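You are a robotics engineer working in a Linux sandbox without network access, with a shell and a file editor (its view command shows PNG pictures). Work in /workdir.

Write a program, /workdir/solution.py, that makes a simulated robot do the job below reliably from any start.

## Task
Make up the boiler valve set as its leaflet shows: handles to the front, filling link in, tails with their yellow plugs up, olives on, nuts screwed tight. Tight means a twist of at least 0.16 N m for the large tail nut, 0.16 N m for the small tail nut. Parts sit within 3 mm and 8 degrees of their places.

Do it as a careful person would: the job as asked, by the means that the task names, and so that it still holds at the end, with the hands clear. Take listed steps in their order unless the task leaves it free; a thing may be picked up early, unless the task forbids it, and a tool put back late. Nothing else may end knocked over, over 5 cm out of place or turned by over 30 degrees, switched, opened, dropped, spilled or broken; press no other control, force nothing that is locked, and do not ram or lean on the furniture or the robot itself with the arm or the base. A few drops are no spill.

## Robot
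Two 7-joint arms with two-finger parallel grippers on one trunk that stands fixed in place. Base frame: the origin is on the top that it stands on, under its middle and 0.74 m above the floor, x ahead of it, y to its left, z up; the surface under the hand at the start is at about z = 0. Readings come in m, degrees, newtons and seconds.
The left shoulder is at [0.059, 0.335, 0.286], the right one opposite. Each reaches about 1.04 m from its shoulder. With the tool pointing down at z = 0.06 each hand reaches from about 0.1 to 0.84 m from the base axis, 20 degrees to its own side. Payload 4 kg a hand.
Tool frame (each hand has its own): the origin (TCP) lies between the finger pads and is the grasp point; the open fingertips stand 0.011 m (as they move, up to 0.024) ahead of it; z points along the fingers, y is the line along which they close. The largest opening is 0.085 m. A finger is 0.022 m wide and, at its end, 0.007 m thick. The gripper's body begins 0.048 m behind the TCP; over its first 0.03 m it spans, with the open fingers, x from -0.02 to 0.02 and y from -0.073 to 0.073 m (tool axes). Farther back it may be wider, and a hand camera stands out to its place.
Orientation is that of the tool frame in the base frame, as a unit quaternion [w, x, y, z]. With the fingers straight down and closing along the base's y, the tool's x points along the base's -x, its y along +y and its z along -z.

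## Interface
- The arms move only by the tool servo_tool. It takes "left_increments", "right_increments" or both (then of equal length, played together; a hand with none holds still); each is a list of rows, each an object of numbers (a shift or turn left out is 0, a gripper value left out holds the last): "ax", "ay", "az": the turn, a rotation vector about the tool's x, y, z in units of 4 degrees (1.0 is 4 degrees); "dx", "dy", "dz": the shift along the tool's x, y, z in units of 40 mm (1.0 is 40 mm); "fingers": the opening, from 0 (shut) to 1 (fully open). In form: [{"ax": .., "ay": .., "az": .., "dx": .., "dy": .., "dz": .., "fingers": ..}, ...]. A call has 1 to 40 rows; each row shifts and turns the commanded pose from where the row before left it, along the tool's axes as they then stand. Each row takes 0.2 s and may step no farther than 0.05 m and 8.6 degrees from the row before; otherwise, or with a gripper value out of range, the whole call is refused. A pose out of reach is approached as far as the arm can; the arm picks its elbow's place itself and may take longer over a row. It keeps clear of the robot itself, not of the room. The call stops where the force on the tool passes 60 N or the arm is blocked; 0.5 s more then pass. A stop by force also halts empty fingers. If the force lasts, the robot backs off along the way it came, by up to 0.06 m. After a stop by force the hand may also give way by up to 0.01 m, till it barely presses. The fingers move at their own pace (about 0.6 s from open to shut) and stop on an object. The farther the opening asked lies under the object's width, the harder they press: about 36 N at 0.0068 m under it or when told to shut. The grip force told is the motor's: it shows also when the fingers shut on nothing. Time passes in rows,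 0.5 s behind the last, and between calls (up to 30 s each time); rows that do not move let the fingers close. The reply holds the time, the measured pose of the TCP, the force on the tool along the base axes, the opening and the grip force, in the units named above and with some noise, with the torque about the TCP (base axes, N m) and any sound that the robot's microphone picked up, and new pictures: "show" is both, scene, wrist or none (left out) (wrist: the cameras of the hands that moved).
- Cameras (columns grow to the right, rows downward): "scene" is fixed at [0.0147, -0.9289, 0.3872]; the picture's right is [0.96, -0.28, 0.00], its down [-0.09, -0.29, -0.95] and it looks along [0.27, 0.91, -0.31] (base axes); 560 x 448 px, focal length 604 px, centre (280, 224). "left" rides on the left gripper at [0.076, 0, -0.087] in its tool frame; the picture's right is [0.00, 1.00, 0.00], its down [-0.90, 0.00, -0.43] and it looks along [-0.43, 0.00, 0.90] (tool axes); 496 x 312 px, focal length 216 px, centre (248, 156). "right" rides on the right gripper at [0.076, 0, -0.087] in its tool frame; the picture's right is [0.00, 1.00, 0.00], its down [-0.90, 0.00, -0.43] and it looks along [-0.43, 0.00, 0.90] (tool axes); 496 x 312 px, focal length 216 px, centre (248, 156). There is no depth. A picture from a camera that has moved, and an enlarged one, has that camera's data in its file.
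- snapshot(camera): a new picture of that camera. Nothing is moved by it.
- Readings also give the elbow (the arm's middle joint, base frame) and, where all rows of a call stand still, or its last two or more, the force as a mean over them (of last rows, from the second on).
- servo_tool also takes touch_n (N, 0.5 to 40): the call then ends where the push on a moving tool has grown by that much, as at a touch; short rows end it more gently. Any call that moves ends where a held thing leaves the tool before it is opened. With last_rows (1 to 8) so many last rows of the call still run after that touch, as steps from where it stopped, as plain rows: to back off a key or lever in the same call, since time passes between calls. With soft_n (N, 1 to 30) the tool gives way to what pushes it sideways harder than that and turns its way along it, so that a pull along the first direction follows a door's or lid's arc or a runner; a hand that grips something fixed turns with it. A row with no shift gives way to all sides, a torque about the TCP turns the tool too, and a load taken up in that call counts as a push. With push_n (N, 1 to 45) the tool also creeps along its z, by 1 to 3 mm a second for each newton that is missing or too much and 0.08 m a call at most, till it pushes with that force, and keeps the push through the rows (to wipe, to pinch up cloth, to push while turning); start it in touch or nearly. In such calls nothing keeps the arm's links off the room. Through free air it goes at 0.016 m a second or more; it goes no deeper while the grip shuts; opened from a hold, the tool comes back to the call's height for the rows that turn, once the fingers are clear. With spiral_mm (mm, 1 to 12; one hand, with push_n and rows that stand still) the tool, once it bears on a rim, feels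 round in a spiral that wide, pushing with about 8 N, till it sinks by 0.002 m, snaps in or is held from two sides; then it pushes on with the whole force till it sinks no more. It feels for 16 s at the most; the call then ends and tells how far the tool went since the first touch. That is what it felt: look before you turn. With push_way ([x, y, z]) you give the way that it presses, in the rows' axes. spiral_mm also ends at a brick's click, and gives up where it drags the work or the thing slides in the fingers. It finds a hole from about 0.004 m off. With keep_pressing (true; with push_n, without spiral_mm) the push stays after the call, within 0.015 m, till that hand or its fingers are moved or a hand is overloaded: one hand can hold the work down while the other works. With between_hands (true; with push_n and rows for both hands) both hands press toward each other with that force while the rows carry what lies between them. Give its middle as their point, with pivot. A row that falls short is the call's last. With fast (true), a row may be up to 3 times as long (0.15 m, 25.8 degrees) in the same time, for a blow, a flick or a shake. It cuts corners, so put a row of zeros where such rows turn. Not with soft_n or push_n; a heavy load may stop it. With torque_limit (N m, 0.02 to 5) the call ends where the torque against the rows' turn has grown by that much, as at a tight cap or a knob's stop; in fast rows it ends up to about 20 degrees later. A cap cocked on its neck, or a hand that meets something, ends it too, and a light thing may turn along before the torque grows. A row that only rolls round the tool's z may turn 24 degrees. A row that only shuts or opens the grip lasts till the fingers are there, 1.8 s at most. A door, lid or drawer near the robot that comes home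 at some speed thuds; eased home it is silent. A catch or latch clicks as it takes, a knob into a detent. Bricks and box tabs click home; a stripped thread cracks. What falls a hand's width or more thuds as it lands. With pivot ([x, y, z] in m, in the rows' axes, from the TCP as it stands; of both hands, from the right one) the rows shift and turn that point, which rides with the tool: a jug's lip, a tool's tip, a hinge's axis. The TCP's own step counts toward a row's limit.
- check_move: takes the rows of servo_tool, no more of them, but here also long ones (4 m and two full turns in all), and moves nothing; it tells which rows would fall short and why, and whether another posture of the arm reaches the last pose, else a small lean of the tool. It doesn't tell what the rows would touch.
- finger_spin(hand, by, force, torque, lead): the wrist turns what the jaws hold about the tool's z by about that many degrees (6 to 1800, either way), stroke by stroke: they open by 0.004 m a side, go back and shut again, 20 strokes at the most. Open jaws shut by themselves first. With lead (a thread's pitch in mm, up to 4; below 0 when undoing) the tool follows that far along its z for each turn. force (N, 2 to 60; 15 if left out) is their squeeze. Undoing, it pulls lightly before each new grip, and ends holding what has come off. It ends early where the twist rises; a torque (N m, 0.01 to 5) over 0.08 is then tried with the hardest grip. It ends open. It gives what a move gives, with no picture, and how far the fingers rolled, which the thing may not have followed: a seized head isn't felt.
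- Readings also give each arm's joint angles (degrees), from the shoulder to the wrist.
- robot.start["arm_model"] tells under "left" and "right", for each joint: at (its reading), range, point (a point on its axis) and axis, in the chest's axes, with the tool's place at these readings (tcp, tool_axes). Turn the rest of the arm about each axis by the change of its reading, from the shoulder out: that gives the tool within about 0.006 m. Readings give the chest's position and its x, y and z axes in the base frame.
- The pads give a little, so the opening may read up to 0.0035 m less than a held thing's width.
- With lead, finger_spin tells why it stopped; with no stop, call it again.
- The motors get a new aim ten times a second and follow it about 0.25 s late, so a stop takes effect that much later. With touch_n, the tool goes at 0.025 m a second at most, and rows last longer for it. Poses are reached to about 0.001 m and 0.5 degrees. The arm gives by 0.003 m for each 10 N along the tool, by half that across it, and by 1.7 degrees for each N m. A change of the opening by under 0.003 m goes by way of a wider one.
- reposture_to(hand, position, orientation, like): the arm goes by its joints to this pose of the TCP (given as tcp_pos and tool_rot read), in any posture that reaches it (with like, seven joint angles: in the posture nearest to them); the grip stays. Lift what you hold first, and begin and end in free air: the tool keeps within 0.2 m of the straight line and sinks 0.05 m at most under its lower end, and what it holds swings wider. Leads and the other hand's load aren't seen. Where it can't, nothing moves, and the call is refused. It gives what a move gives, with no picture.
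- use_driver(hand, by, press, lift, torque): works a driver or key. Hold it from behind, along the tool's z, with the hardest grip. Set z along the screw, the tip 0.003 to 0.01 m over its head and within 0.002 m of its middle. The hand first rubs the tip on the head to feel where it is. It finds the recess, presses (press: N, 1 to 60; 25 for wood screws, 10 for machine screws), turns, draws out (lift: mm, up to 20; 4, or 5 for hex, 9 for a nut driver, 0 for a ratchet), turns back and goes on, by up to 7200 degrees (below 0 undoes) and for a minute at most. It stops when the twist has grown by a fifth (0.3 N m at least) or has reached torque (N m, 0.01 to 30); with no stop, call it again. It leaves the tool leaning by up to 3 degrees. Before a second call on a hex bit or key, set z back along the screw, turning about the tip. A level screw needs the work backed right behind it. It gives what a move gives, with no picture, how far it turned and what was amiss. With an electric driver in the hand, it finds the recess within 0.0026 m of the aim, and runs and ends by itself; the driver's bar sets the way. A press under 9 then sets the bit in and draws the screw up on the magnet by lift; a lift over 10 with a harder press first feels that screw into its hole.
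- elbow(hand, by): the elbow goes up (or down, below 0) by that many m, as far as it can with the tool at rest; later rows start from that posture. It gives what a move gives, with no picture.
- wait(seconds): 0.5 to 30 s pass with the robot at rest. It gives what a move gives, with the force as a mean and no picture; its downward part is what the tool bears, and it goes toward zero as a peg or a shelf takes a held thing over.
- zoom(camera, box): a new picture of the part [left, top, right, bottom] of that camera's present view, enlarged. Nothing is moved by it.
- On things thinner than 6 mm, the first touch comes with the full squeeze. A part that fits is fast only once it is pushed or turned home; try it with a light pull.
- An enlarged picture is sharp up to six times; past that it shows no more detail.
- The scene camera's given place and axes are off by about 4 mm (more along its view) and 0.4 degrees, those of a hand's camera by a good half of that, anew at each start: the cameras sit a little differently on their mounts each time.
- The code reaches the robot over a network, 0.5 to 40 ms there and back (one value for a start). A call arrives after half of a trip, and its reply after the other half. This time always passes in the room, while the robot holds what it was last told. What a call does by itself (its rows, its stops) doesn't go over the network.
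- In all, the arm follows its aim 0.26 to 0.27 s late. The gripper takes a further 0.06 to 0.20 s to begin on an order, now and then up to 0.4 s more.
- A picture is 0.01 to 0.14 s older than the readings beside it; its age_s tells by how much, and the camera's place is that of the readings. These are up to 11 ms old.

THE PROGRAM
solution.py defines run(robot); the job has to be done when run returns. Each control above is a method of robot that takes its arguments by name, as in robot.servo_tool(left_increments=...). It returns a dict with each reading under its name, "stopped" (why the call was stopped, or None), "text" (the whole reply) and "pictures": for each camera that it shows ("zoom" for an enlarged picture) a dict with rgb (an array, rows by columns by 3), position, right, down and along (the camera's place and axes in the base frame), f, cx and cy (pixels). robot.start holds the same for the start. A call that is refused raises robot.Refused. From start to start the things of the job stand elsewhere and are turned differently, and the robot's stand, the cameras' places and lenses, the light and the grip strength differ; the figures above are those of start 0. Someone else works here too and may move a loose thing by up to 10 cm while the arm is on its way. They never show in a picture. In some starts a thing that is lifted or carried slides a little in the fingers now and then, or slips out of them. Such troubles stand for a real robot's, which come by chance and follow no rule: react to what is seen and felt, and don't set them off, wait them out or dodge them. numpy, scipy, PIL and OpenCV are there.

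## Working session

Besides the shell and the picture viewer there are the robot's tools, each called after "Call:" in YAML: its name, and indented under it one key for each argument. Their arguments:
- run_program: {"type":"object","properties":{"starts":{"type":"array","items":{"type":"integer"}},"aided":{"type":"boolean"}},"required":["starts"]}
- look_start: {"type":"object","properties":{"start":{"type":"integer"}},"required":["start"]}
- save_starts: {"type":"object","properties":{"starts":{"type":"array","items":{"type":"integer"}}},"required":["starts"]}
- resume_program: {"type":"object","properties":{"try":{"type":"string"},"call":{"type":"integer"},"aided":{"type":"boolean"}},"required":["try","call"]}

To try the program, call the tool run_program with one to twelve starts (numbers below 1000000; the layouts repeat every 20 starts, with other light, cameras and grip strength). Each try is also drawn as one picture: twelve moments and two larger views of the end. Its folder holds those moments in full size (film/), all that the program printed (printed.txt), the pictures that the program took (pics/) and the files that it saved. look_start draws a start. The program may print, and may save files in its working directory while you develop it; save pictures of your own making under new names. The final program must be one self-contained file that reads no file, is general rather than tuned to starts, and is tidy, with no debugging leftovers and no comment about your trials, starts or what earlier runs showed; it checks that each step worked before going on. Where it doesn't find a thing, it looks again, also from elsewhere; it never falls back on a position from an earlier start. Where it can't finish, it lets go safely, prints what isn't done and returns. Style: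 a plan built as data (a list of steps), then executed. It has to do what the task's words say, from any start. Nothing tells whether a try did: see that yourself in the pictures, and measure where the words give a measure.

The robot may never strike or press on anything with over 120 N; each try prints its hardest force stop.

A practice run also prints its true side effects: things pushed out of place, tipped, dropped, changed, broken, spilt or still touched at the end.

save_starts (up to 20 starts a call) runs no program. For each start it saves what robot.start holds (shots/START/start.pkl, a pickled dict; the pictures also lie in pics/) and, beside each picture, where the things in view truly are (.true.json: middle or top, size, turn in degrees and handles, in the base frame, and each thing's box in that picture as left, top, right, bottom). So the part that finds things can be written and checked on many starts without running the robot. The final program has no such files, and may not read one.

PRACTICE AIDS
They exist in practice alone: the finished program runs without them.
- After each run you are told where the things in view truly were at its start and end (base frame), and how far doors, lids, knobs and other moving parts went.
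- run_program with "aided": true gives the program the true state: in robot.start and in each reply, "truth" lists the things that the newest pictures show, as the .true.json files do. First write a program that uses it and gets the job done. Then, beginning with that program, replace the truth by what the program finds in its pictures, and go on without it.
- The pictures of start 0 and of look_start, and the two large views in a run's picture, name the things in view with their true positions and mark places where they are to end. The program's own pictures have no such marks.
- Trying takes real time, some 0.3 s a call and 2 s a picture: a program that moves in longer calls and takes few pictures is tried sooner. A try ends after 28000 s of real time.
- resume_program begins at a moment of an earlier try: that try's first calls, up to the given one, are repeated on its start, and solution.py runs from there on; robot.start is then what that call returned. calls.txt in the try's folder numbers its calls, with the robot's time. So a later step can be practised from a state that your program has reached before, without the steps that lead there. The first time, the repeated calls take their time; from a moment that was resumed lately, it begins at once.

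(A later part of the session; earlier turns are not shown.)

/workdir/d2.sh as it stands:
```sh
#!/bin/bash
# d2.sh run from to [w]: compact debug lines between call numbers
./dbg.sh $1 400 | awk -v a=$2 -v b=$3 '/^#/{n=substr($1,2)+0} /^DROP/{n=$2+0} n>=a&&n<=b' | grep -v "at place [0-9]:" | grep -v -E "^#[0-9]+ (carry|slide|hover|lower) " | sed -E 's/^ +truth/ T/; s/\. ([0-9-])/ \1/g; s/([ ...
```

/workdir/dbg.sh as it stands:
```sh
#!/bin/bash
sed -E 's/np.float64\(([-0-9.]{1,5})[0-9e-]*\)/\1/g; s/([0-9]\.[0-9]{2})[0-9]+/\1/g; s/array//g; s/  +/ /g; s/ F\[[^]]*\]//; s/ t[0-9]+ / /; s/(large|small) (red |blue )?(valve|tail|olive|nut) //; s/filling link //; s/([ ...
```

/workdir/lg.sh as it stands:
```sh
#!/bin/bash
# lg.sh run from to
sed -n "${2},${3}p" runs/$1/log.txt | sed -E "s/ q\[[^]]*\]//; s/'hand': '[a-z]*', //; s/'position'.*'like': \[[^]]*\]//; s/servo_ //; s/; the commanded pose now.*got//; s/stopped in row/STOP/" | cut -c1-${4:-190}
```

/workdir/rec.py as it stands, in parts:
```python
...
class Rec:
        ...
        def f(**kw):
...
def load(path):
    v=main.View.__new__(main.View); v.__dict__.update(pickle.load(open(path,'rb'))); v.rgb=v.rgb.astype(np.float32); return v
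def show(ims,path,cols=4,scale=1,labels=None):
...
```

```bash
cd /workdir && ./d2.sh 034_start79 370 900 220 | head -50; echo; echo ======83;  ./d2.sh 034_start83 370 900 220 | head -50
```

```text
DROP 376 ltoL [ 341 -377 179]
#376 trouble w0 dropped
#391 confirm w42 ([274, -268, 97], None)  T [[285, -118, 135], 0), [396, -383, 23], 107)]
#396 confirm w42 ([205, -416, 97], None)
#402 confirm w42 ([445, -195, 97], None)
#407 confirm w42 ([220, -426, 97], None)
#420 confirm w41 ([274, -267, 97], None)
#425 confirm w41 ([220, -426, 97], None)
#431 confirm w41 ([445, -195, 97], None)
#436 confirm w41 ([417, -526, 97], None)
#441 confirm w41 ([183, -425, 97], None)
#441 trouble w41 the large tail is not to be seen standing on its board
#459 strays [([439, -385, 9.62], 108, 0.72), ([182, -368, 6.95], 174, 0.72), ([191, -240, 10], 160, 0.56), ([262, -374, 12], 173, 0.47)]
#474 examined w85 ([439, -385, 9.08], 108, 0.7)
#479 rescue w35 ([413, -384, 34], -3, 0)
#485 gripped w21 err[-43 2 41] yaw-109 tilt107
#490 set down w21 (107, -63, [0.54, -1.28, -0.44])
#507 strays [([508, -441, 10], 91, 0.65), ([476, -197, 50], 85, 0.58), ([368, -306, 83], 114, 0.44)]  T [[285, -118, 135], 0), [487, -400, 11], 90)]
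#522 examined w85 ([508, -441, 10], 90, 0.63)
#523 rescue w35 ([500, -426, 27], 117, 38)
#529 gripped w21 err[-21 41 15] yaw-153 tilt90
#533 trouble w0 the held thing left the tool; the commanded pose is now the measured one
#550 strays [([478, -200, 75], 88, 0.58)]  T [[285, -118, 135], 0), [618, -274, 14], 90)]
#565 examined w84 
#580 strays [([187, -239, 2.25], 160, 0.57), ([262, -374, 12], 173, 0.47), ([336, -442, 8.44], 151, 0.42), ([364, -472, 13], 92, 0.42)]
#591 examined w84 
#606 examined w84 
#621 examined w84 
#636 examined w84 
#649 confirm w41 ([275, -268, 97], None)
#654 confirm w41 ([204, -417, 97], None)
#657 confirm w41 ([282, -429, 97], None)
#663 confirm w41 ([443, -195, 97], None)
#667 confirm w41 ([442, -134, 97], None)
#680 confirm w42 ([274, -269, 97], None)
#686 confirm w42 ([445, -196, 97], None)
#690 confirm w42 ([442, -134, 97], None)
#695 confirm w42 ([265, -410, 97], None)
#698 confirm w42 ([183, -425, 97], None)
#713 strays [([479, -199, 51], 111, 0.6)]
#728 examined w85 
#743 strays [([257, -381, 19], 151, 0.5), ([182, -372, 20], 150, 0.46), ([340, -379, 8.04], 151, 0.44), ([253, -442, 11], 151, 0.44)]
#758 examined w85 
#769 examined w85 
#784 examined w85 
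#799 examined w85 
#814 strays [([476, -198, 40], 90, 0.42)]
#829 examined w85 
#842 strays [([342, -307, 12], 152, 0.5), ([371, -303, 13], 95, 0.43), ([362, -472, 11], 98, 0.42), ([337, -373, 13], 142, 0.39)]

======83

DROP 374 stoL [ 456 -351 161]
#374 trouble w0 dropped
#391 confirm w35 ([314, -229, 97], None)  T [[335, -37, 135], 0), [509, -347, 8], 90)]
#397 trouble w85 the small tail is not to be seen standing on its board
#413 strays [([509, -393, 7.22], 90, 0.66), ([344, -128, 34], 149, 0.56), ([500, -405, 59], 102, 0.5), ([378, -348, 13], 172, 0.44)]
#428 examined w85 ([509, -393, 7.57], 90, 0.67)
#431 rescue w27 ([509, -379, 24], 91, 54)
#433 trouble w27 something is in the way of the small tail
#451 strays [([509, -392, 7.04], 90, 0.66), ([498, -411, 83], 103, 0.48), ([503, -376, 38], 123, 0.48), ([380, -348, 14], 171, 0.44)]
#466 examined w84 ([509, -393, 8.22], 90, 0.66)
#467 rescue w27 ([509, -375, 28], 91, 36)
#469 trouble w27 something is in the way of the small tail
#487 strays [([509, -392, 6.76], 90, 0.67), ([504, -288, 25], 125, 0.48), ([496, -413, 92], 102, 0.48), ([379, -348, 15], 171, 0.45)]
#502 examined w85 ([509, -393, 7.77], 90, 0.68)
#503 rescue w27 ([509, -371, 27], -89, -8)
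#505 trouble w27 something is in the way of the small tail
#523 strays [([509, -392, 7.52], 90, 0.67), ([318, -137, 27], 163, 0.5), ([502, -292, 42], 123, 0.49), ([499, -401, 57], 134, 0.48)]
#538 examined w85 ([509, -393, 7.49], 90, 0.67)
#539 rescue w27 ([509, -379, 24], 91, 54)
#541 trouble w27 something is in the way of the small tail
#559 strays [([509, -393, 6.61], 90, 0.66), ([331, -128, 30], 149, 0.57), ([498, -411, 83], 102, 0.48), ([379, -347, 14], 172, 0.45)]
#574 examined w85 ([509, -393, 7.43], 90, 0.7)
#575 rescue w27 ([509, -375, 27], 91, 36)
#577 trouble w27 something is in the way of the small tail
#595 strays [([509, -393, 6.93], 90, 0.66), ([503, -292, 37], 118, 0.49), ([502, -404, 17], 118, 0.46), ([379, -283, 10], 168, 0.43)]
#610 examined w85 ([509, -393, 7.85], 90, 0.67)
#611 rescue w27 ([508, -351, 28], -89, -26)
#613 trouble w27 something is in the way of the small tail
#631 strays [([509, -393, 7.39], 90, 0.65), ([497, -414, 92], 91, 0.47), ([380, -348, 15], 171, 0.44), ([496, -349, 103], 129, 0.42)]
#646 examined w85 ([509, -393, 7.66], 90, 0.68)
#661 examined w85 
#676 examined w85 
#691 examined w85 
#712 confirm w34 ([314, -229, 97], None)
#727 strays [([377, -292, 53], 167, 0.81), ([376, -349, 32], 177, 0.8), ([380, -462, 65], 165, 0.73), ([377, -404, 64], 175, 0.72)]
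#742 examined w85 
#757 examined w85 
#772 examined w85 
#787 examined w85 
#802 strays [([377, -278, 20], 148, 0.57), ([377, -354, 15], 163, 0.56), ([373, -321, 88], 148, 0.56)]
#817 examined w85 
#832 examined w85 
#847 examined w85 ([378, -318, 88], 152, 0.59)
#854 rescue w26 ([378, -323, 129], -86, 32)
#861 trouble w0 the fingers did not close on the small tail
#878 strays [([457, -348, 13], 161, 0.51), ([459, -479, 9.53], 141, 0.51), ([457, -286, 13], 153, 0.5), ([447, -425, 79], 141, 0.46)]
#893 examined w85 
```

```bash
cd /workdir && cat sh.py; ls runs/034_start83 | head; ls runs/034_start83/pics | wc -l; ./lg.sh 034_start83 429 434 300; ./lg.sh 034_start83 467 470 300;  ./lg.sh 034_start83 503 506 300; python3 sh.py 034_start83 414 428
```

```text
import sys,glob
from exp import *
run,a,b=sys.argv[1],int(sys.argv[2]),int(sys.argv[3]); cols=int(sys.argv[4]) if len(sys.argv)>4 else 3
fs=[f for f in sorted(glob.glob(f'runs/{run}/v/*.pkl')) if a<=int(f[-9:-5])<=b][:9]
show([load(f).rgb for f in fs],'tmp/a.png',cols,0.8,[f[-9:-4] for f in fs])
calls.txt
dbg.txt
film
film.png
log.txt
pics
printed.txt
solution.py
v
610
#429 541.0 r n3  p[500.1, -449.4, 290.2] F[0.3, 0.3, 0.4] T[0.02, 0.01, -0.02] w85.1 g0.1 J[-23, 12, -6, 99, -4, 55, 20]  
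#430 541.8 r n1 {'show': 'wrist'} p[500.0, -449.5, 290.1] F[0.3, 0.6, -0.6] T[0.0, -0.02, 0.02] w85.1 g0.1 J[-23, 12, -6, 99, -4, 55, 20]  
#431 545.4 r n15  p[510.8, -411.9, 259.7] F[0.4, 0.6, -0.1] T[0.01, -0.04, 0.01] w27.3 g0.1 J[-56, 49, -39, 75, -20, 88, 118]  
#432 554.5 r n22 {'touch_n': 6} p[512.2, -410.9, 47.2] F[-0.5, 0.3, 0.2] T[-0.02, 0.04, -0.03] w27.3 g0.0 J[-54, 69, -34, 79, -14, 69, 130]  
#433 556.1 r n8 {'touch_n': 6} p[511.9, -398.8, 39.8] F[0.1, 0.9, 0.8] T[-0.01, 0.06, -0.02] w27.3 g0.6 J[-53, 69, -34, 81, -14, 67, 130] STOP 5 (right hand): the force on the tool changed by as much as was asked 
#434 557.2 r n3  p[511.9, -399.0, 39.8] F[-0.5, 0.1, -0.7] T[-0.01, -0.01, 0.02] w27.3 g0.1 J[-53, 69, -34, 81, -14, 67, 130]  
#467 617.2 r n14  p[510.5, -398.9, 260.1] F[-0.4, -0.1, 0.0] T[-0.02, 0.01, 0.0] w27.2 g0.1 J[-42, 35, -21, 80, -21, 83, 119]  
#468 625.7 r n20 {'touch_n': 6} p[510.6, -398.3, 59.3] F[-0.1, -0.2, 0.4] T[-0.02, -0.02, 0.01] w27.2 g0.1 J[-41, 52, -21, 91, -18, 57, 130]  
#469 627.6 r n8 {'touch_n': 6} p[510.8, -384.4, 42.6] F[-0.3, 0.5, 0.5] T[-0.02, 0.01, -0.03] w27.2 g0.4 J[-40, 54, -21, 92, -19, 54, 130] STOP 7 (right hand): the force on the tool changed by as much as was asked 
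#470 628.7 r n3  p[510.9, -384.8, 42.6] F[0.3, 0.1, 0.8] T[0.01, -0.01, -0.01] w27.2 g0.1 J[-40, 54, -21, 92, -19, 54, 130]  
#503 688.6 r n14  p[510.2, -376.8, 260.5] F[0.2, 0.2, 0.4] T[0.01, -0.01, -0.02] w27.1 g0.0 J[-1, 23, 16, 87, -14, 73, -69]  
#504 697.0 r n20 {'touch_n': 6} p[510.5, -375.4, 66.8] F[0.1, 0.0, -0.1] T[0.03, 0.01, -0.03] w27.1 g0.0 J[-4, 38, 11, 103, -22, 43, -59]  
#505 699.0 r n8 {'touch_n': 6} p[510.7, -371.8, 41.9] F[-0.8, 0.2, 0.9] T[-0.01, 0.04, -0.01] w27.5 g0.6 J[-4, 41, 10, 104, -23, 40, -58] STOP 7 (right hand): the force on the tool changed by as much as was asked 
#506 700.1 r n3  p[510.9, -371.9, 42.0] F[-0.4, 0.2, 0.4] T[0.04, 0.02, 0.0] w27.5 g0.1 J[-4, 41, 10, 104, -23, 40, -58]  
```

View /workdir/tmp/a.png

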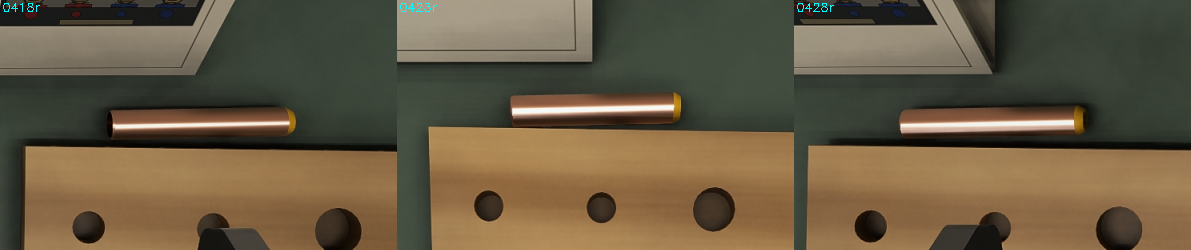

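```bash
cd /workdir && echo ==82; ./d2.sh 034_start82 885 1150 200 | head -32; echo; echo ==86;  ./d2.sh 034_start86 675 1000 200 | head -36
```

```text
==82

DROP 889 snoX [ 426 -248 264]
#889 trouble w0 dropped
#903 strays [([441, -290, 0. ], 180, 0.59), ([506, -206, 17], 180, 0.42), ([485, -200, 8. ], 180, 0.42), ([440, -290, 35], 0, 0.41), ([518, -225, 28], 90, 0.41), ([489, -153, 11], 90, 0.38), ([408, -1
#918 examined w85 ([441, -290, 0. ], 180, 0.66)
#921 rescue w37 ([443, -299, 27], -81, -28)
#923 trouble w37 something is in the way of the small nut
#941 strays [([441, -290, 0. ], 180, 0.58), ([485, -201, 8. ], 180, 0.4), ([518, -225, 28], 90, 0.39), ([440, -290, 35], 0, 0.39)]
#956 examined w85 ([441, -290, 0. ], 180, 0.65)
#959 rescue w37 ([434, -295, 28], -143, -26)
#961 trouble w37 something is in the way of the small nut
#979 strays [([441, -290, 0. ], 180, 0.59), ([488, -172, 28], 90, 0.4), ([440, -290, 35], 0, 0.39)]
#994 examined w84 ([441, -290, 0. ], 180, 0.66)
#997 rescue w36 ([443, -304, 24], 99, 54)
#999 trouble w36 something is in the way of the small nut
#1017 strays [([441, -290, 0. ], 180, 0.6), ([440, -289, 35], 0, 0.41), ([408, -163, 0. ], 180, 0.38)]
#1032 examined w84 ([441, -290, 0. ], 180, 0.65)
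#1035 rescue w37 ([442, -291, 30], -81, -4)
#1037 trouble w37 something is in the way of the small nut
#1055 strays [([441, -290, 0. ], 180, 0.58), ([485, -201, 8. ], 180, 0.41), ([518, -224, 28], 90, 0.4), ([440, -290, 35], 0, 0.39), ([489, -147, 11], 90, 0.39), ([408, -163, 0. ], 180, 0.38)]
#1070 examined w85 ([441, -290, 0. ], 180, 0.66)
#1073 rescue w37 ([434, -287, 28], 159, -24)
#1075 trouble w37 something is in the way of the small nut
#1093 strays [([441, -290, 0. ], 180, 0.59), ([485, -201, 8. ], 180, 0.41), ([440, -290, 35], 0, 0.39), ([489, -152, 11], 90, 0.39), ([408, -163, 0. ], 180, 0.38)]
#1108 examined w85 ([441, -290, 0. ], 180, 0.65)
#1111 rescue w37 ([441, -290, 30], -143, -2)
#1113 trouble w37 something is in the way of the small nut
#1131 strays [([441, -290, 0. ], 180, 0.58), ([440, -290, 35], 0, 0.4), ([408, -163, 0. ], 180, 0.38)]
#1146 examined w84 ([441, -290, 0. ], 180, 0.66)

==86

DROP 679 lnoX [ 347 -431 263]
#679 trouble w0 dropped
#691 confirm w52 ([323, -453, 35], None)  T [[323, -453, 26], 180)]
#694 confirm w52 ([280, -518, 35], None)
#699 confirm w52 ([280, -458, 35], None)
#702 confirm w52 ([429, -456, 35], None)
#705 confirm w52 ([427, -514, 35], None)
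#716 confirm w52 ([279, -518, 35], None)
#719 confirm w52 ([323, -454, 35], None)
#722 confirm w52 ([279, -458, 35], None)
#725 confirm w52 ([429, -456, 35], None)
#728 confirm w52 ([427, -515, 35], None)
#728 trouble w52 the large nut is not to be seen standing on its board
#746 strays [([322, -452, 17], 180, 0.6), ([282, -523, 35], 0, 0.38)]
#761 examined w85 ([322, -453, 17], 180, 0.56)
#768 rescue w47 ([331, -453, 44], -1, -28)
#778 gripped w31 err[ 0 -0 19] yaw-61 tilt180
#783 set down w31 (152, 29, [-0.17, -0.87, 0.94])
#802 strays [([527, -485, 16], 90, 0.54)]  T [[520, -490, 16], 90)]
#817 examined w85 ([527, -485, 16], 90, 0.51)
#820 rescue w47 ([522, -488, 34], 30, -12)
#825 gripped w36 err[-7 -4 24] yaw-60 tilt90
#829 trouble w0 the held thing left the tool; the commanded pose is now the measured one
#846 strays [([563, -583, 16], 90, 0.55)]  T [[556, -587, 16], 90)]
#861 examined w85 ([563, -583, 16], 90, 0.54)
#866 rescue w47 ([557, -586, 35], 24, -10)
#868 trouble w47 something is in the way of the large nut
#886 strays [([563, -583, 16], 90, 0.56)]
#901 examined w85 ([563, -583, 16], 90, 0.54)
#906 rescue w47 ([550, -589, 34], 24, 12)
#908 trouble w47 something is in the way of the large nut
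#926 strays [([563, -583, 16], 90, 0.55)]
#941 examined w85 ([563, -583, 16], 90, 0.54)
#946 rescue w47 ([558, -585, 34], 24, -14)
#948 trouble w47 something is in the way of the large nut
```

```bash
cd /workdir && cat parts/55_strays.py
```

```text
# ---------------------------------------------------------------- parts that have fallen

LEVEL = (1, 1, 0, 0, 0, 1)
WIDE_LEVELS = ((1.8, 60), (1.3, 12), (0.9, 4), (0.6, 2))


def nut_flats(part):
    """The edges round a nut's flats, and for each point the normals of the two faces that meet there."""
    edges, faces = [], []
    for angle in range(0, 360, 60):
        corner, flat = heading(angle) * (part.width / np.sqrt(3) - 0.2 * MM), heading(angle + 30)
        edges.append(stroke(corner - UP * 5.5 * MM, corner - UP * 16 * MM, 5))
        faces += [(flat, heading(angle - 30))] * 5
        for depth, end in ((3.4 * MM, UP), (18.1 * MM, -UP)):
            middle, half = flat * part.width / 2 - UP * depth, heading(angle + 120) * part.width / 6
            edges.append(stroke(middle - half, middle + half, 3))
            faces += [(flat, end)] * 3
    return joined(edges), np.array(faces)


@cache
class Shape:
    """What a part shows from any side. Its round lengths, along its `spine` axis, are drawn with x towards the camera."""

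    def __init__(self, part):
        self.spine, self.length = (1, 0.0) if part is LINK else (2, part.length)
        self.middle, self.radius = -UP * self.length / 2, part.profile[-1][2] * MM if part.tall else part.width / 2
        self.lever = 0.03 if part is LINK else max(part.length / 2, 0.012)
        arc = circle(1.0, 16)
        facing = arc.only(arc.points[:, 0] > 0.3)
        edges = [circle(radius * MM, 14) for radius in part.rim]
        edges += [circle(radius * MM, 14).moved(-UP * part.length) for radius in part.foot_rim]
        in_rims = np.arange(14 * len(edges))
        for upper, lower, radius in np.array(part.profile) * MM:
            count = 2 + int((lower - upper) / 0.003)
            edges += [stroke((0, y, -upper - MM), (0, y, MM - lower), count) for y in (-radius, radius)]
        edges += [Outline(facing.points * radius - UP * depth, facing.ways) for depth, radius in np.array(part.steps) * MM]
        self.edges = joined(edges)
        self.on_flank = np.abs(self.edges.ways[:, 2]) > 0.5
        self.on_top, self.on_foot = (np.isin(np.arange(len(self.on_flank)), rim) for rim in (in_rims[:28], in_rims[28:]))
        colour, depth, radius = part.band
        self.band, self.handle = (colour, facing.points * radius * MM - UP * depth * MM), None
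        self.flats = nut_flats(part) if part.family == "nut" else None
        self.branches = joined(stroke(np.array(one) * MM, np.array(other) * MM, 3) for one, other, _ in part.branches * 2) if part.branches else None
        self.flanks = np.repeat([way * radius * MM for way in (-1, 1) for *_, radius in part.branches], 3)
        self.floors = sorted({round(z - part.length, 4) for z in upright_heights(part)})
        if part.handle:
            out, half, below = part.handle
            corners = product((-MM, MM), np.linspace(3 * MM - half, half - 3 * MM, 4), (-2.5 * MM, -8.5 * MM))
            self.handle = part.colour, np.array(list(corners)) + (out, 0, below)

    def likeness(self, views, point, blur):
        """A function that scores many poses near the point at once, forgiving errors of about `blur`."""
        fields = []
        for view in views:
            view = view.crop(point, 0.15, blur)
            masks = [mark and cv2.GaussianBlur(coloured(view.rgb, mark[0]).astype(np.float32), (0, 0), 1.0)
                     for mark in (self.band, self.handle)]
            fields.append((view, edge_field(view.rgb, 1.0), *masks))

        def score(tops, axes):
            axis, total = axes[:, :, self.spine], 0
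            for view, edges, band, handle in fields:
                sight = unit(view.eye - tops - axes @ self.middle)
                side = unit(np.cross(axis, sight))
                frame = np.stack([np.cross(side, axis), side, axis], axis=1)
                broadside, _, end_on = (frame @ sight[..., None]).swapaxes(0, 1)
                on_top = np.clip(4 * end_on, 0, 1) if self.flats else np.clip(0.4 + 2 * end_on, 0.1, 1)
                weights = np.select([self.on_top, self.on_foot, self.on_flank], [on_top, np.clip(-4 * end_on, 0, 1), broadside], 1)
                points, ways = self.edges.points @ frame, self.edges.ways @ frame
                if self.flats:
                    outline, faces = self.flats
                    points = np.hstack([points, outline.points @ axes.swapaxes(1, 2)])
                    ways = np.hstack([ways, outline.ways @ axes.swapaxes(1, 2)])
                    shown = np.einsum("efk,njk,nj->nef", faces, axes, sight, optimize=True).max(2)
                    weights = np.hstack([weights, np.clip(4 * shown, 0, 1)])
                if self.branches:
                    along = self.branches.ways @ axes.swapaxes(1, 2)
                    across = np.cross(along, sight[:, None])
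                    points = np.hstack([points, self.branches.points @ axes.swapaxes(1, 2) + unit(across) * self.flanks[:, None]])
                    ways, weights = np.hstack([ways, along]), np.hstack([weights, np.linalg.norm(across, axis=-1)])
                follows = agreement(view, edges, tops[:, None] + points, ways)
                total = total + (follows * weights).sum(1) / weights.sum(1)
                total += 0.15 * view.sample(tops[:, None] + self.band[1] @ frame, band).mean(1)
                if self.handle:
                    spots = self.handle[1] @ axes.swapaxes(1, 2)
                    ahead, beside = np.moveaxis(spots @ frame[:, :2].swapaxes(1, 2), 2, 0)
                    hidden = (ahead < 0) & (np.abs(beside) < 0.013)
                    total += 0.25 * np.maximum(view.sample(tops[:, None] + spots, handle), 0.6 * hidden).mean(1)
            lowest = self.lowest(tops, axis)
            if self.branches:
                lowest = np.minimum(lowest, tops[:, 2] + (axes[:, 2] @ self.branches.points.T).min(1) - 0.006)
            return total / len(views) + 30 * np.minimum(0, lowest + 0.003)
        return score

    def lowest(self, top, axis):
        """The height of the lowest point of the round lengths."""
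        ends = np.minimum(top[..., 2], top[..., 2] - self.length * axis[..., 2])
        return ends - self.radius * np.hypot(axis[..., 0], axis[..., 1])

    def guesses(self, anchor, colour, count):
        """Random poses that put a mark of this colour at the anchor."""
        dice = np.random.default_rng(0)
        axes = Rotation.random(count, dice).as_matrix()
        marks = [self.band[1].mean(0) * (0, 0, 1)] if self.band[0] == colour else []
        if self.handle and self.handle[0] == colour:
            marks += [self.handle[1].mean(0) + (0, y, 0) for y in (-0.016, 0, 0, 0.016)]
        marks = dice.choice(marks, count)
        tops = anchor + dice.normal(size=(count, 3)) * 2 * MM - (axes @ marks[..., None])[..., 0]
        keep = self.lowest(tops, axes[:, :, 2]) > -0.008
        return tops[keep], axes[keep]

    def resting(self, place, tilts, floors, count):
        """Random poses near the place in which a small part rests on something level."""
        dice = np.random.default_rng(0)
        axes = Rotation.from_euler("ZX", np.c_[dice.uniform(0, 360, count), dice.choice(tilts, count)], degrees=True).as_matrix()
        tops = place + dice.normal(size=(count, 3)) * 2 * MM - axes @ self.middle
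        tops[:, 2] += dice.choice(floors, count) - self.lowest(tops, axes[:, :, 2])
        return tops, axes

    def refine(self, views, tops, axes, levels, free=(1, 1, 1, 1, 1, 1)):
        """Improves guessed poses by ever smaller random shifts and turns (along and about the base's axes, as far as
        they are `free`); a level is a blur in mm and how many poses to follow."""
        dice, brood = np.random.default_rng(0), 60
        place = (tops + axes @ self.middle).mean(0)
        views = [view for view in views if view.inside(view.project(place), 8)] or views
        for blur, count in levels:
            score = self.likeness(views, (tops + axes @ self.middle).mean(0), blur * MM)
            best = np.argsort(-score(tops, axes))[:count]
            tops, axes = tops[best], axes[best]
            for size in np.array([1.5, 1.2, 1.0, 0.7, 0.5, 0.3]) * blur * MM:
                steps = dice.normal(size=(len(tops), brood, 6)) * size * dice.uniform(0.2, 1, (len(tops), brood, 1)) * free
                if all(free):
                    steps[..., 3:] += axes[:, None, :, self.spine] * dice.normal(size=(len(tops), brood, 1)) * size * 2
                    steps[:, :12, 3:] = axes[:, None, :, self.spine] * np.radians(30) * np.arange(12)[:, None] * self.lever
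                    steps[:, :12, :3] = 0
                steps[:, 0] = 0
                middles = ((tops + axes @ self.middle)[:, None] + steps[..., :3]).reshape(-1, 3)
                axes = Rotation.from_rotvec(steps[..., 3:].reshape(-1, 3) / self.lever).as_matrix() @ np.repeat(axes, brood, axis=0)
                tops = middles - axes @ self.middle
                scores = score(tops, axes).reshape(-1, brood)
                best = scores.argmax(1) + np.arange(len(scores)) * brood
                tops, axes, scores = tops[best], axes[best], scores.max(1)
        return Sighting(tops[scores.argmax()], axes[scores.argmax()], float(scores.max()))


def blobs(views, colour):
    """The places of small patches of this colour that two of the views agree on."""
    rays = []
    for view in views:
        _, _, stats, middles = cv2.connectedComponentsWithStats(coloured(view.rgb, colour).astype(np.uint8))
        pixel = view.eye[2] / view.f
        fitting = (stats[:, 4] * pixel ** 2 > (3 * MM) ** 2) & (stats[:, 2:4].max(1) * pixel < 0.08)
        rays.append([(view.eye, ray) for ray in unit(view.rays(middles[fitting] + 0.5))])
    found = []
    for first, second in combinations(rays, 2):
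        for (eye, ray), (other_eye, other_ray) in product(first, second):
            reach = np.linalg.lstsq(np.c_[ray, -other_ray], other_eye - eye, rcond=None)[0]
            a, b = eye + reach[0] * ray, other_eye + reach[1] * other_ray
            if np.linalg.norm(a - b) < 0.005 and 0 < a[2] < 0.125:
                found.append((np.linalg.norm(a - b), (a + b) / 2))
    places = []
    for _, place in sorted(found, key=lambda each: each[0]):
        if all(np.linalg.norm(place - other) > 0.008 for other in places):
            places.append(place)
    return places


def distinct(found, part, least):
    """The sightings that are good enough, the best first and one for each place."""
    kept, middles = [], []
    for each in sorted(found, key=lambda each: -each.score):
        middle = each.top - each.axes[:, 2] * part.length / 2
        if each.score > least and all(np.linalg.norm(middle - other) > part.length / 4 + 0.012 for other in middles):
            kept.append(each)
            middles.append(middle)
    return kept


def tall_sightings(part, views, wanted):
    """Every pose in which a valve or a tail seems to be in these views; `wanted` tells which places count."""
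    shape = Shape(part)
    anchors = [(place, colour) for colour in {part.band[0], part.colour} - {""} for place in blobs(views, colour) if wanted(place)]
    anchors.sort(key=lambda anchor: -shape.refine(views, *shape.guesses(*anchor, 3000), [(1.8, 6)]).score)
    return distinct([shape.refine(views, *shape.guesses(*anchor, 12000), WIDE_LEVELS) for anchor in anchors[:10]], part, 0.38)[:4]


def link_sightings(views, middle, wanted):
    """Every pose in which the link seems to be near the middle, starting from where a view shows something like its bar."""
    shape, dice, count, found = Shape(LINK), np.random.default_rng(0), 4000, []
    for view in views:
        bars = traces(link_outline(flat=True), range(-90, 90, 6), [view], at_height(middle, 0.025), 0.15)
        for bar in islice((bar for bar in bars if wanted(bar.top)), 5):
            tops = view.on_level(view.project(bar.top), dice.uniform(0.009, 0.06, (count, 1))) + dice.normal(size=(count, 3)) * MM
            angles = np.c_[dice.normal(bar.yaw, 3, count), dice.normal(0, 10, count), dice.uniform(0, 360, count)]
            found.append(shape.refine(views, tops, Rotation.from_euler("ZXY", angles, degrees=True).as_matrix(), WIDE_LEVELS[1:]))
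    return distinct(found, LINK, 0.3)[:3]


def examine(part, views, seen):
    """The exact pose of a valve, a tail or the link from enlarged pictures; None if they do not bear the sighting out."""
    shape, (shifts, turns) = Shape(part), np.random.default_rng(0).normal(size=(2, 3000, 3)) * np.linspace(0, 1, 3000)[:, None]
    axes = from_rotvec(turns * 8) @ seen.axes
    tops = seen.top + (seen.axes - axes) @ shape.middle + shifts * 0.006
    exact = shape.refine(views, tops, axes, [(1.5, 20), (1, 6), (0.6, 2), (0.4, 1)])
    colour, marks = shape.handle or (shape.band[0], rings(2, part.profile[0][2]).points)
    shown = max(coloured(view.sample(exact.top + marks[None] @ exact.axes.T), colour).mean() for view in views)
    return exact if exact.score > 0.5 and shown > 0.2 else None


def small_sightings(part, views, middle, wanted):
    """Every pose in which an olive or a nut seems to rest near the middle, judged first by what it would show on top."""
    long, wide = (0.013, part.width / np.sqrt(3)) if part.foot_rim else (part.length, 0.6 * part.width)
    side = joined([stroke((-0.4 * wide, y, 0), (0.4 * wide, y, 0)) for y in (-long / 2, long / 2)]
                  + [stroke((x, -0.4 * long, 0), (x, 0.4 * long, 0)) for x in (-wide / 2, wide / 2) if part.foot_rim])
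    attitudes = [(0, rings(*part.rim), [0], part.length), (90, side, range(0, 180, 10), part.width)]
    attitudes += [(180, rings(*part.foot_rim), [0], part.length)] if part.foot_rim else []
    shape, found = Shape(part), []
    for (tilt, outline, yaws, height), floor in product(attitudes, shape.floors):
        seen = (trace for trace in traces(outline, yaws, views, at_height(middle, floor + height), 0.15)
                if wanted(trace.top) and could_rest(part, views, at_height(trace.top, floor + part.length), np.eye(3)))
        for trace in islice(seen, 8):
            found.append(shape.refine(views, *shape.resting(trace.top, [tilt], [floor], 500), [(1.0, 4), (0.6, 2)], LEVEL))
    return distinct([seen for seen in found if could_rest(part, views, seen.top, seen.axes)], part, 0.38)[:12]


def identify(part, views, point):
    """The pose of the olive or nut at this point; None if there is none, or if another part fits better."""
    def best_rest(other):
        shape = Shape(other)
        rests = [shape.refine(views, *shape.resting(point, [tilt], shape.floors, 1500), [(1, 10), (0.6, 4), (0.35, 2)], LEVEL)
                 for tilt in (0, 90, 180)[:3 if other.foot_rim else 2]]
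        return max((rest for rest in rests if could_rest(other, views, rest.top, rest.axes)), key=lambda rest: rest.score,
                   default=Sighting(point, np.eye(3), 0))

    shape, seen = Shape(part), best_rest(part)
    askew = shape.refine(views, *shape.resting(point, range(180 if part.foot_rim else 90), shape.floors, 6000),
                         [(1.2, 30), (0.8, 10), (0.5, 3), (0.35, 2)])
    if askew.score > seen.score + 0.08 and abs(wrap(askew.tilt, 180)) > 15 and could_rest(part, views, askew.top, askew.axes):
        seen = askew
    if seen.score < 0.47:
        return None
    rivals = [make(size) for make in (nut, olive)[:1 if part.foot_rim else 2] for size in ("large", "small")]
    beaten = any(best_rest(rival).score + 0.15 * (rival.family != part.family) > seen.score for rival in rivals if rival != part)
    return None if beaten else seen


def clear_spot(view, wish):
    """The barest patch of table near the wished place, and hardly nearer to the wall or the crate."""
    plan = Plan(view, at_height(wish, 0.0), (0.16, 0.2), 2 * MM)
    red, green, blue = np.moveaxis(cv2.GaussianBlur(plan.rgb, (0, 0), 1.0), -1, 0)
    bare = plan.seen & (green > red) & (green > 0.97 * blue) & (np.linalg.norm(plan.edges, axis=-1) < 0.3)
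    room = distance_transform_edt(np.pad(bare, 1))[1:-1, 1:-1] * plan.step
    offsets = (plan.points - wish)[..., :2]
    worth = np.minimum(room, 0.06) - 0.25 * np.linalg.norm(offsets, axis=-1) - np.maximum(offsets * (1, -1) - 0.01, 0).sum(-1)
    return plan.points.reshape(-1, 3)[worth.argmax()]
```

```bash
cd /workdir && cat > two.py <<'E'
import sys,glob
from exp import *
fs=[]
for a in sys.argv[1:]:
    run,n=a.split(':'); n=int(n)
    c=[f for f in sorted(glob.glob(f'runs/{run}/v/*.pkl')) if int(f[-9:-5])<=n]; fs.append(c[-1])
show([load(f).rgb for f in fs],'tmp/a.png',3,0.8,[f.split('/')[1][-7:]+' '+f[-9:-4] for f in fs])
E
python3 two.py 034_start82:903 034_start82:918 034_start82:912 034_start86:802 034_start86:846 034_start86:861 034_start77:705 034_start79:478 034_start79:550;  ./lg.sh 034_start86 820 830 260; ./lg.sh 034_start79 529 534 260
```

```text
#820 1061.8 r n2  p[529.3, -484.3, 259.5] F[-0.1, -0.8, -1.2] T[0.02, -0.03, 0.0] w47.1 g0.1 J[0, 34, 23, 71, -4, 85, 51]  
#821 1069.8 r n19 {'touch_n': 6} p[528.5, -485.2, 72.8] F[-0.7, -0.7, 0.3] T[0.01, 0.02, -0.01] w47.1 g0.1 J[-1, 46, 21, 86, -7, 58, 51]  
#822 1072.0 r n8 {'touch_n': 6} p[521.5, -490.0, 35.0] F[-0.1, 0.2, 0.2] T[-0.03, 0.02, -0.01] w47.1 g0.0 J[-2, 49, 20, 88, -8, 52, 52]  
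#823 1073.0 r n2  p[521.7, -489.7, 33.7] F[-0.1, -0.1, 0.9] T[0.0, -0.01, 0.0] w47.1 g0.0 J[-2, 49, 20, 88, -8, 52, 52]  
#824 1073.7 r n1  p[522.0, -488.8, 34.8] F[0.3, 0.6, -0.6] T[0.02, -0.03, -0.01] w47.1 g0.1 J[-2, 49, 20, 88, -8, 52, 51]  
#825 1075.4 r n1  p[521.8, -488.8, 35.1] F[-0.1, 0.5, 0.4] T[-0.04, 0.05, -0.02] w36.6 g39.6 J[-2, 50, 20, 88, -8, 53, 52]  
#826 1076.2 r n1  p[521.8, -488.8, 35.1] F[0.6, -0.4, -0.2] T[0.0, 0.01, -0.01] w36.6 g39.7 J[-2, 50, 20, 88, -8, 53, 52]  
#827 zoom {'camera': 'right', 'box': [121, 111, 373, 270]}
#828 1077.5 r n3 {'touch_n': 3.5} p[522.1, -488.9, 49.4] F[0.3, 0.9, -0.2] T[0.02, 0.02, 0.01] w36.6 g39.6 J[-2, 48, 20, 88, -7, 55, 51]  
#829 1079.7 r n12  p[517.8, -494.8, 84.3] F[0.6, 0.8, 0.2] T[-0.03, 0.02, -0.01] w0.2 g30.5 J[-36, 35, -6, 110, -34, 28, 90] STOP 8 (right hand): the held thing left the tool; the commanded pose is now the measured one 
#830 1080.8 r n3  p[517.8, -493.7, 83.2] F[0.9, -0.9, -0.4] T[0.0, 0.01, -0.02] w0.2 g30.4 J[-35, 35, -6, 110, -34, 28, 90]  
#529 721.3 r n1  p[501.1, -426.9, 26.4] F[0.4, 0.5, 0.5] T[0.04, 0.0, -0.03] w21.8 g37.4 J[-39, 64, -26, 73, -1, 76, 139]  
#530 722.1 r n1  p[501.0, -426.9, 26.4] F[-0.1, -1.2, 0.6] T[0.02, 0.03, -0.02] w21.8 g38.0 J[-39, 64, -26, 73, -1, 76, 139]  
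#531 zoom {'camera': 'right', 'box': [115, 110, 380, 277]}
#532 723.4 r n3 {'touch_n': 3.5} p[501.5, -427.1, 41.5] F[-0.2, 0.4, 0.1] T[0.01, 0.01, -0.03] w21.8 g38.1 J[-40, 63, -26, 73, -1, 77, 138]  
#533 729.6 r n27  p[477.2, -386.4, 129.9] F[0.1, -0.6, -1.3] T[-0.01, 0.01, -0.01] w0.0 g26.4 J[18, 36, -11, 137, 100, 57, 10] STOP 27 (right hand): the held thing left the tool; the commanded pose is now the measured one {'heard': 'thud'}
#534 730.8 r n3  p[477.2, -386.5, 130.4] F[0.2, 0.3, 0.8] T[-0.02, 0.0, 0.02] w0.0 g26.6 J[18, 36, -11, 137, 99, 57, 11]  
```

View /workdir/tmp/a.png

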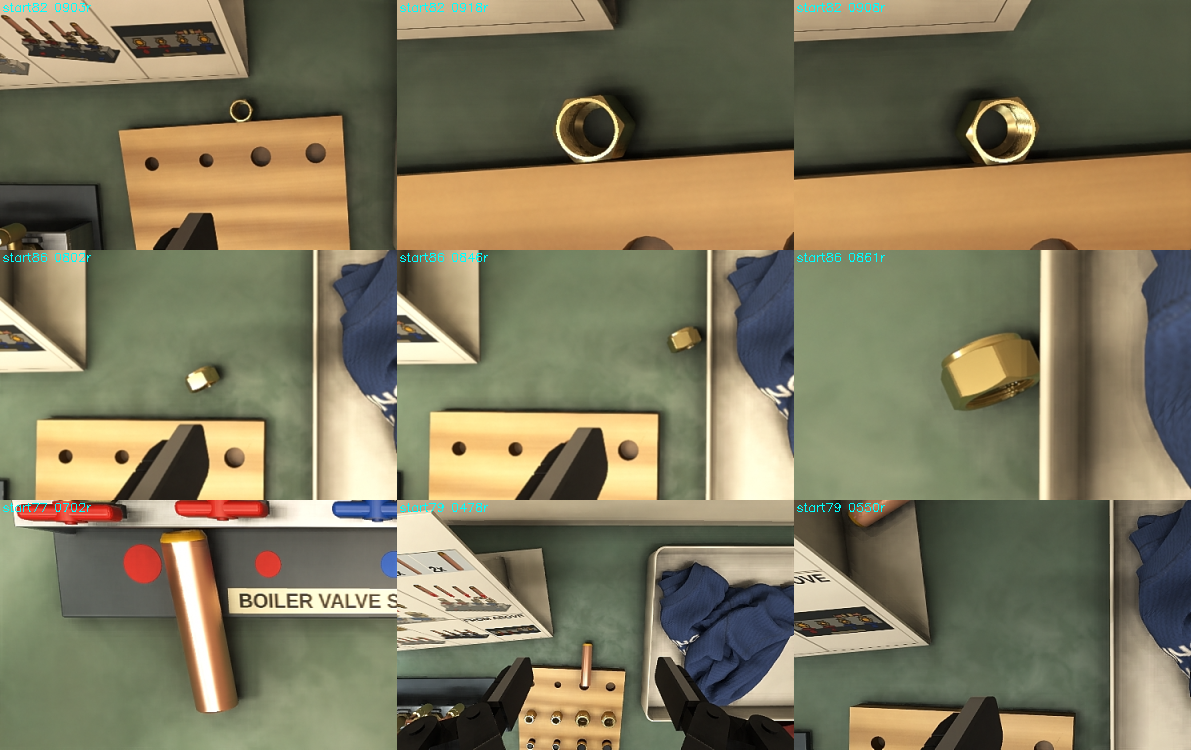

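```bash
cd /workdir && echo ==81; ./d2.sh 034_start81 195 400 170 | head -24; echo; echo ==85;  ./d2.sh 034_start85 220 480 170 | head -20; echo; echo ==84;  ./d2.sh 034_start84 158 330 190 | head -16; echo; echo ==87;  ./d2.sh 034_start87 895 1100 170 | head -24
```

```text
==81

DROP 197 floX [302 7 211]
#197 trouble w0 dropped
#214 strays [([230, 87, 12], 84, 0.51)]  T [[238, 100, 10], 87)]
#225 examined w85 ([230, 87, 11], 86, 0.53)
#232 rescue w32 ([230, 87, 27], 148, 0)
#234 trouble w32 something is in the way of the filling link
#250 strays [([230, 87, 11], 86, 0.5)]
#261 examined w85 ([230, 87, 11], 87, 0.54)
#268 rescue w33 ([233, 85, 29], 148, 30)
#270 trouble w32 something is in the way of the filling link
#286 strays [([230, 87, 11], 86, 0.5)]
#297 examined w85 ([230, 87, 11], 85, 0.53)
#304 rescue w32 ([231, 87, 29], 148, -18)
#306 trouble w32 something is in the way of the filling link
#322 strays [([230, 87, 12], 74, 0.51)]
#333 examined w85 ([230, 87, 12], 86, 0.53)
#340 rescue w32 ([227, 89, 29], 148, 10)
#342 trouble w32 something is in the way of the filling link
#363 strays [([230, 87, 12], 74, 0.49)]
#374 examined w85 ([230, 87, 10], 78, 0.52)
#381 rescue w32 ([229, 88, 27], -32, 2)
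#383 trouble w32 something is in the way of the filling link
#399 strays [([230, 87, 11], 83, 0.49)]

==85

DROP 222 floL [260 332 122]
#222 trouble w0 dropped
#239 strays [([221, 335, 27], 70, 0.51), ([226, 305, 23], 170, 0.33), ([229, 356, 27], 169, 0.32)]  T [[236, 335, 26], 85)]
#250 examined w85 
#261 examined w85 
#272 examined w85 
#301 strays [([222, 335, 27], 66, 0.5), ([240, 312, 62], 20, 0.32)]
#312 examined w85 
#323 examined w85 
#334 strays [([221, 335, 26], 88, 0.53)]
#345 examined w85 ([221, 335, 26], 86, 0.58)
#352 rescue w33 ([221, 341, 43], -93, 40)
#357 gripped w16 err[14 -0 0.2] yaw-93 tilt90
#362 set down w16 (38, -108, [0.35, -2.86, -2.01])
#379 strays [([548, 332, 10], 87, 0.44)]  T [[562, 328, 9], 85)]
#394 examined w85 
#409 strays []
#436 strays [([548, 332, 11], 84, 0.52)]
#451 examined w85 

==84

DROP 160 sbvpX [316 32 236]
#160 trouble w0 dropped
#166 seated w43 
#181 strays [([315, 31, 137], 0, 0.65)]  T [[324, 31, 94], 0)]
#196 examined w85 ([315, 31, 137], 0, 0.68)
#212 trouble w85 the small blue valve is not to be seen standing on its board
#228 strays [([315, 30, 137], 0, 0.66)]
#243 examined w85 ([315, 31, 137], 0, 0.68)
#274 strays [([315, 30, 137], 1, 0.69)]
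#289 examined w85 ([315, 30, 137], 0, 0.68)
#300 strays [([316, 31, 137], 1, 0.55)]
#315 examined w85 ([315, 30, 137], 0, 0.68)
#326 strays []

==87

DROP 897 sooX [ 247 -138 259]
#897 trouble w0 dropped
#909 confirm w38 ([304, -188, 32], None)  T [[73, 383, 9], 90), [336, 62, 107], 0)]
#912 confirm w38 ([280, -246, 32], None)
#915 confirm w38 ([381, -215, 32], None)
#918 confirm w38 ([219, -234, 32], None)
#921 confirm w38 ([231, -174, 32], None)
#924 confirm w38 ([202, -294, 32], None)
#927 confirm w38 ([187, -354, 32], None)
#932 confirm w38 ([366, -274, 32], None)
#943 confirm w36 ([280, -246, 32], None)
#946 confirm w36 ([304, -187, 32], None)
#949 confirm w36 ([231, -173, 32], None)
#952 confirm w36 ([217, -233, 32], None)
#955 confirm w36 ([381, -215, 32], None)
#960 confirm w36 ([202, -292, 32], None)
#963 confirm w36 ([188, -353, 32], None)
#968 confirm w36 ([366, -270, 32], None)
#968 trouble w36 the small olive is not to be seen standing on its board
#986 strays [([231, -172, 24], 0, 0.84), ([280, -248, 32], 0, 0.78), ([306, -192, 32], 0, 0.74), ([216, -230, 32], 0, 0.64), ([365, -269, 24], 0, 0.53), ([267, -12, 16], 
#997 examined w85 
#1012 examined w85 
#1027 examined w85 
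```

```bash
cd /workdir && ./d2.sh 034_start87 1027 1500 130 | grep -v -E "examined w8. $|confirm" | head -24; python3 two.py 034_start81:214 034_start81:221 034_start81:225 034_start85:250 034_start85:384 034_start85:394 034_start84:181 034_start84:190 034_start84:196
```

```text
#1068 examined w85 ([268, -15, 8 ], 90, 0.53)
#1075 rescue w30 ([266, -15, 28], 171, -22)  T [[73, 383, 9], 90), [336, 62, 107], 0)]
#1077 trouble w30 something is in the way of the small olive
#1086 felt w14 False
#1101 strays [([280, -248, 32], 0, 0.75), ([305, -191, 32], 0, 0.72), ([231, -171, 32], 0, 0.66), ([216, -230, 32], 0, 0.64), ([36
#1183 examined w85 ([277, -7.95, 8 ], 90, 0.57)
#1190 rescue w30 ([273, -7.92, 29], 180, -2)
#1194 trouble w0 the fingers did not close on the small olive
#1204 felt w14 False
#1221 strays [([293, 63, 7. ], 0, 0.51), ([293, 130, 7. ], 0, 0.5), ([293, -2.94, 7. ], 0, 0.43), ([292, -69, 7. ], 0, 0.43), ([27
#1292 examined w85 ([277, -8.12, 8 ], 90, 0.58)
#1299 rescue w30 ([267, -7.99, 28], 179, -24)
#1301 trouble w30 something is in the way of the small olive
#1310 felt w14 False
#1327 strays [([293, 63, 7. ], 0, 0.5), ([293, 130, 7. ], 0, 0.5), ([273, -17, 7. ], 0, 0.44), ([293, -2.95, 7. ], 0, 0.43), ([292
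#1413 examined w84 ([277, 49, 8 ], 90, 0.57)
#1420 rescue w29 ([273, 49, 29], 178, -2)
#1430 trouble w3 the fingers did not close on the small olive
while letting go: the held thing left the tool; the commanded pose is now the measured one
#1449 strays [([293, 129, 7. ], 0, 0.52), ([293, 63, 7. ], 0, 0.51), ([274, -17, 7. ], 0, 0.46), ([293, -3.06, 7. ], 0, 0.44), ([2
#1492 examined w85 ([269, -15, 8 ], 90, 0.55)
#1499 rescue w30 ([271, -15, 28], 171, -4)
```

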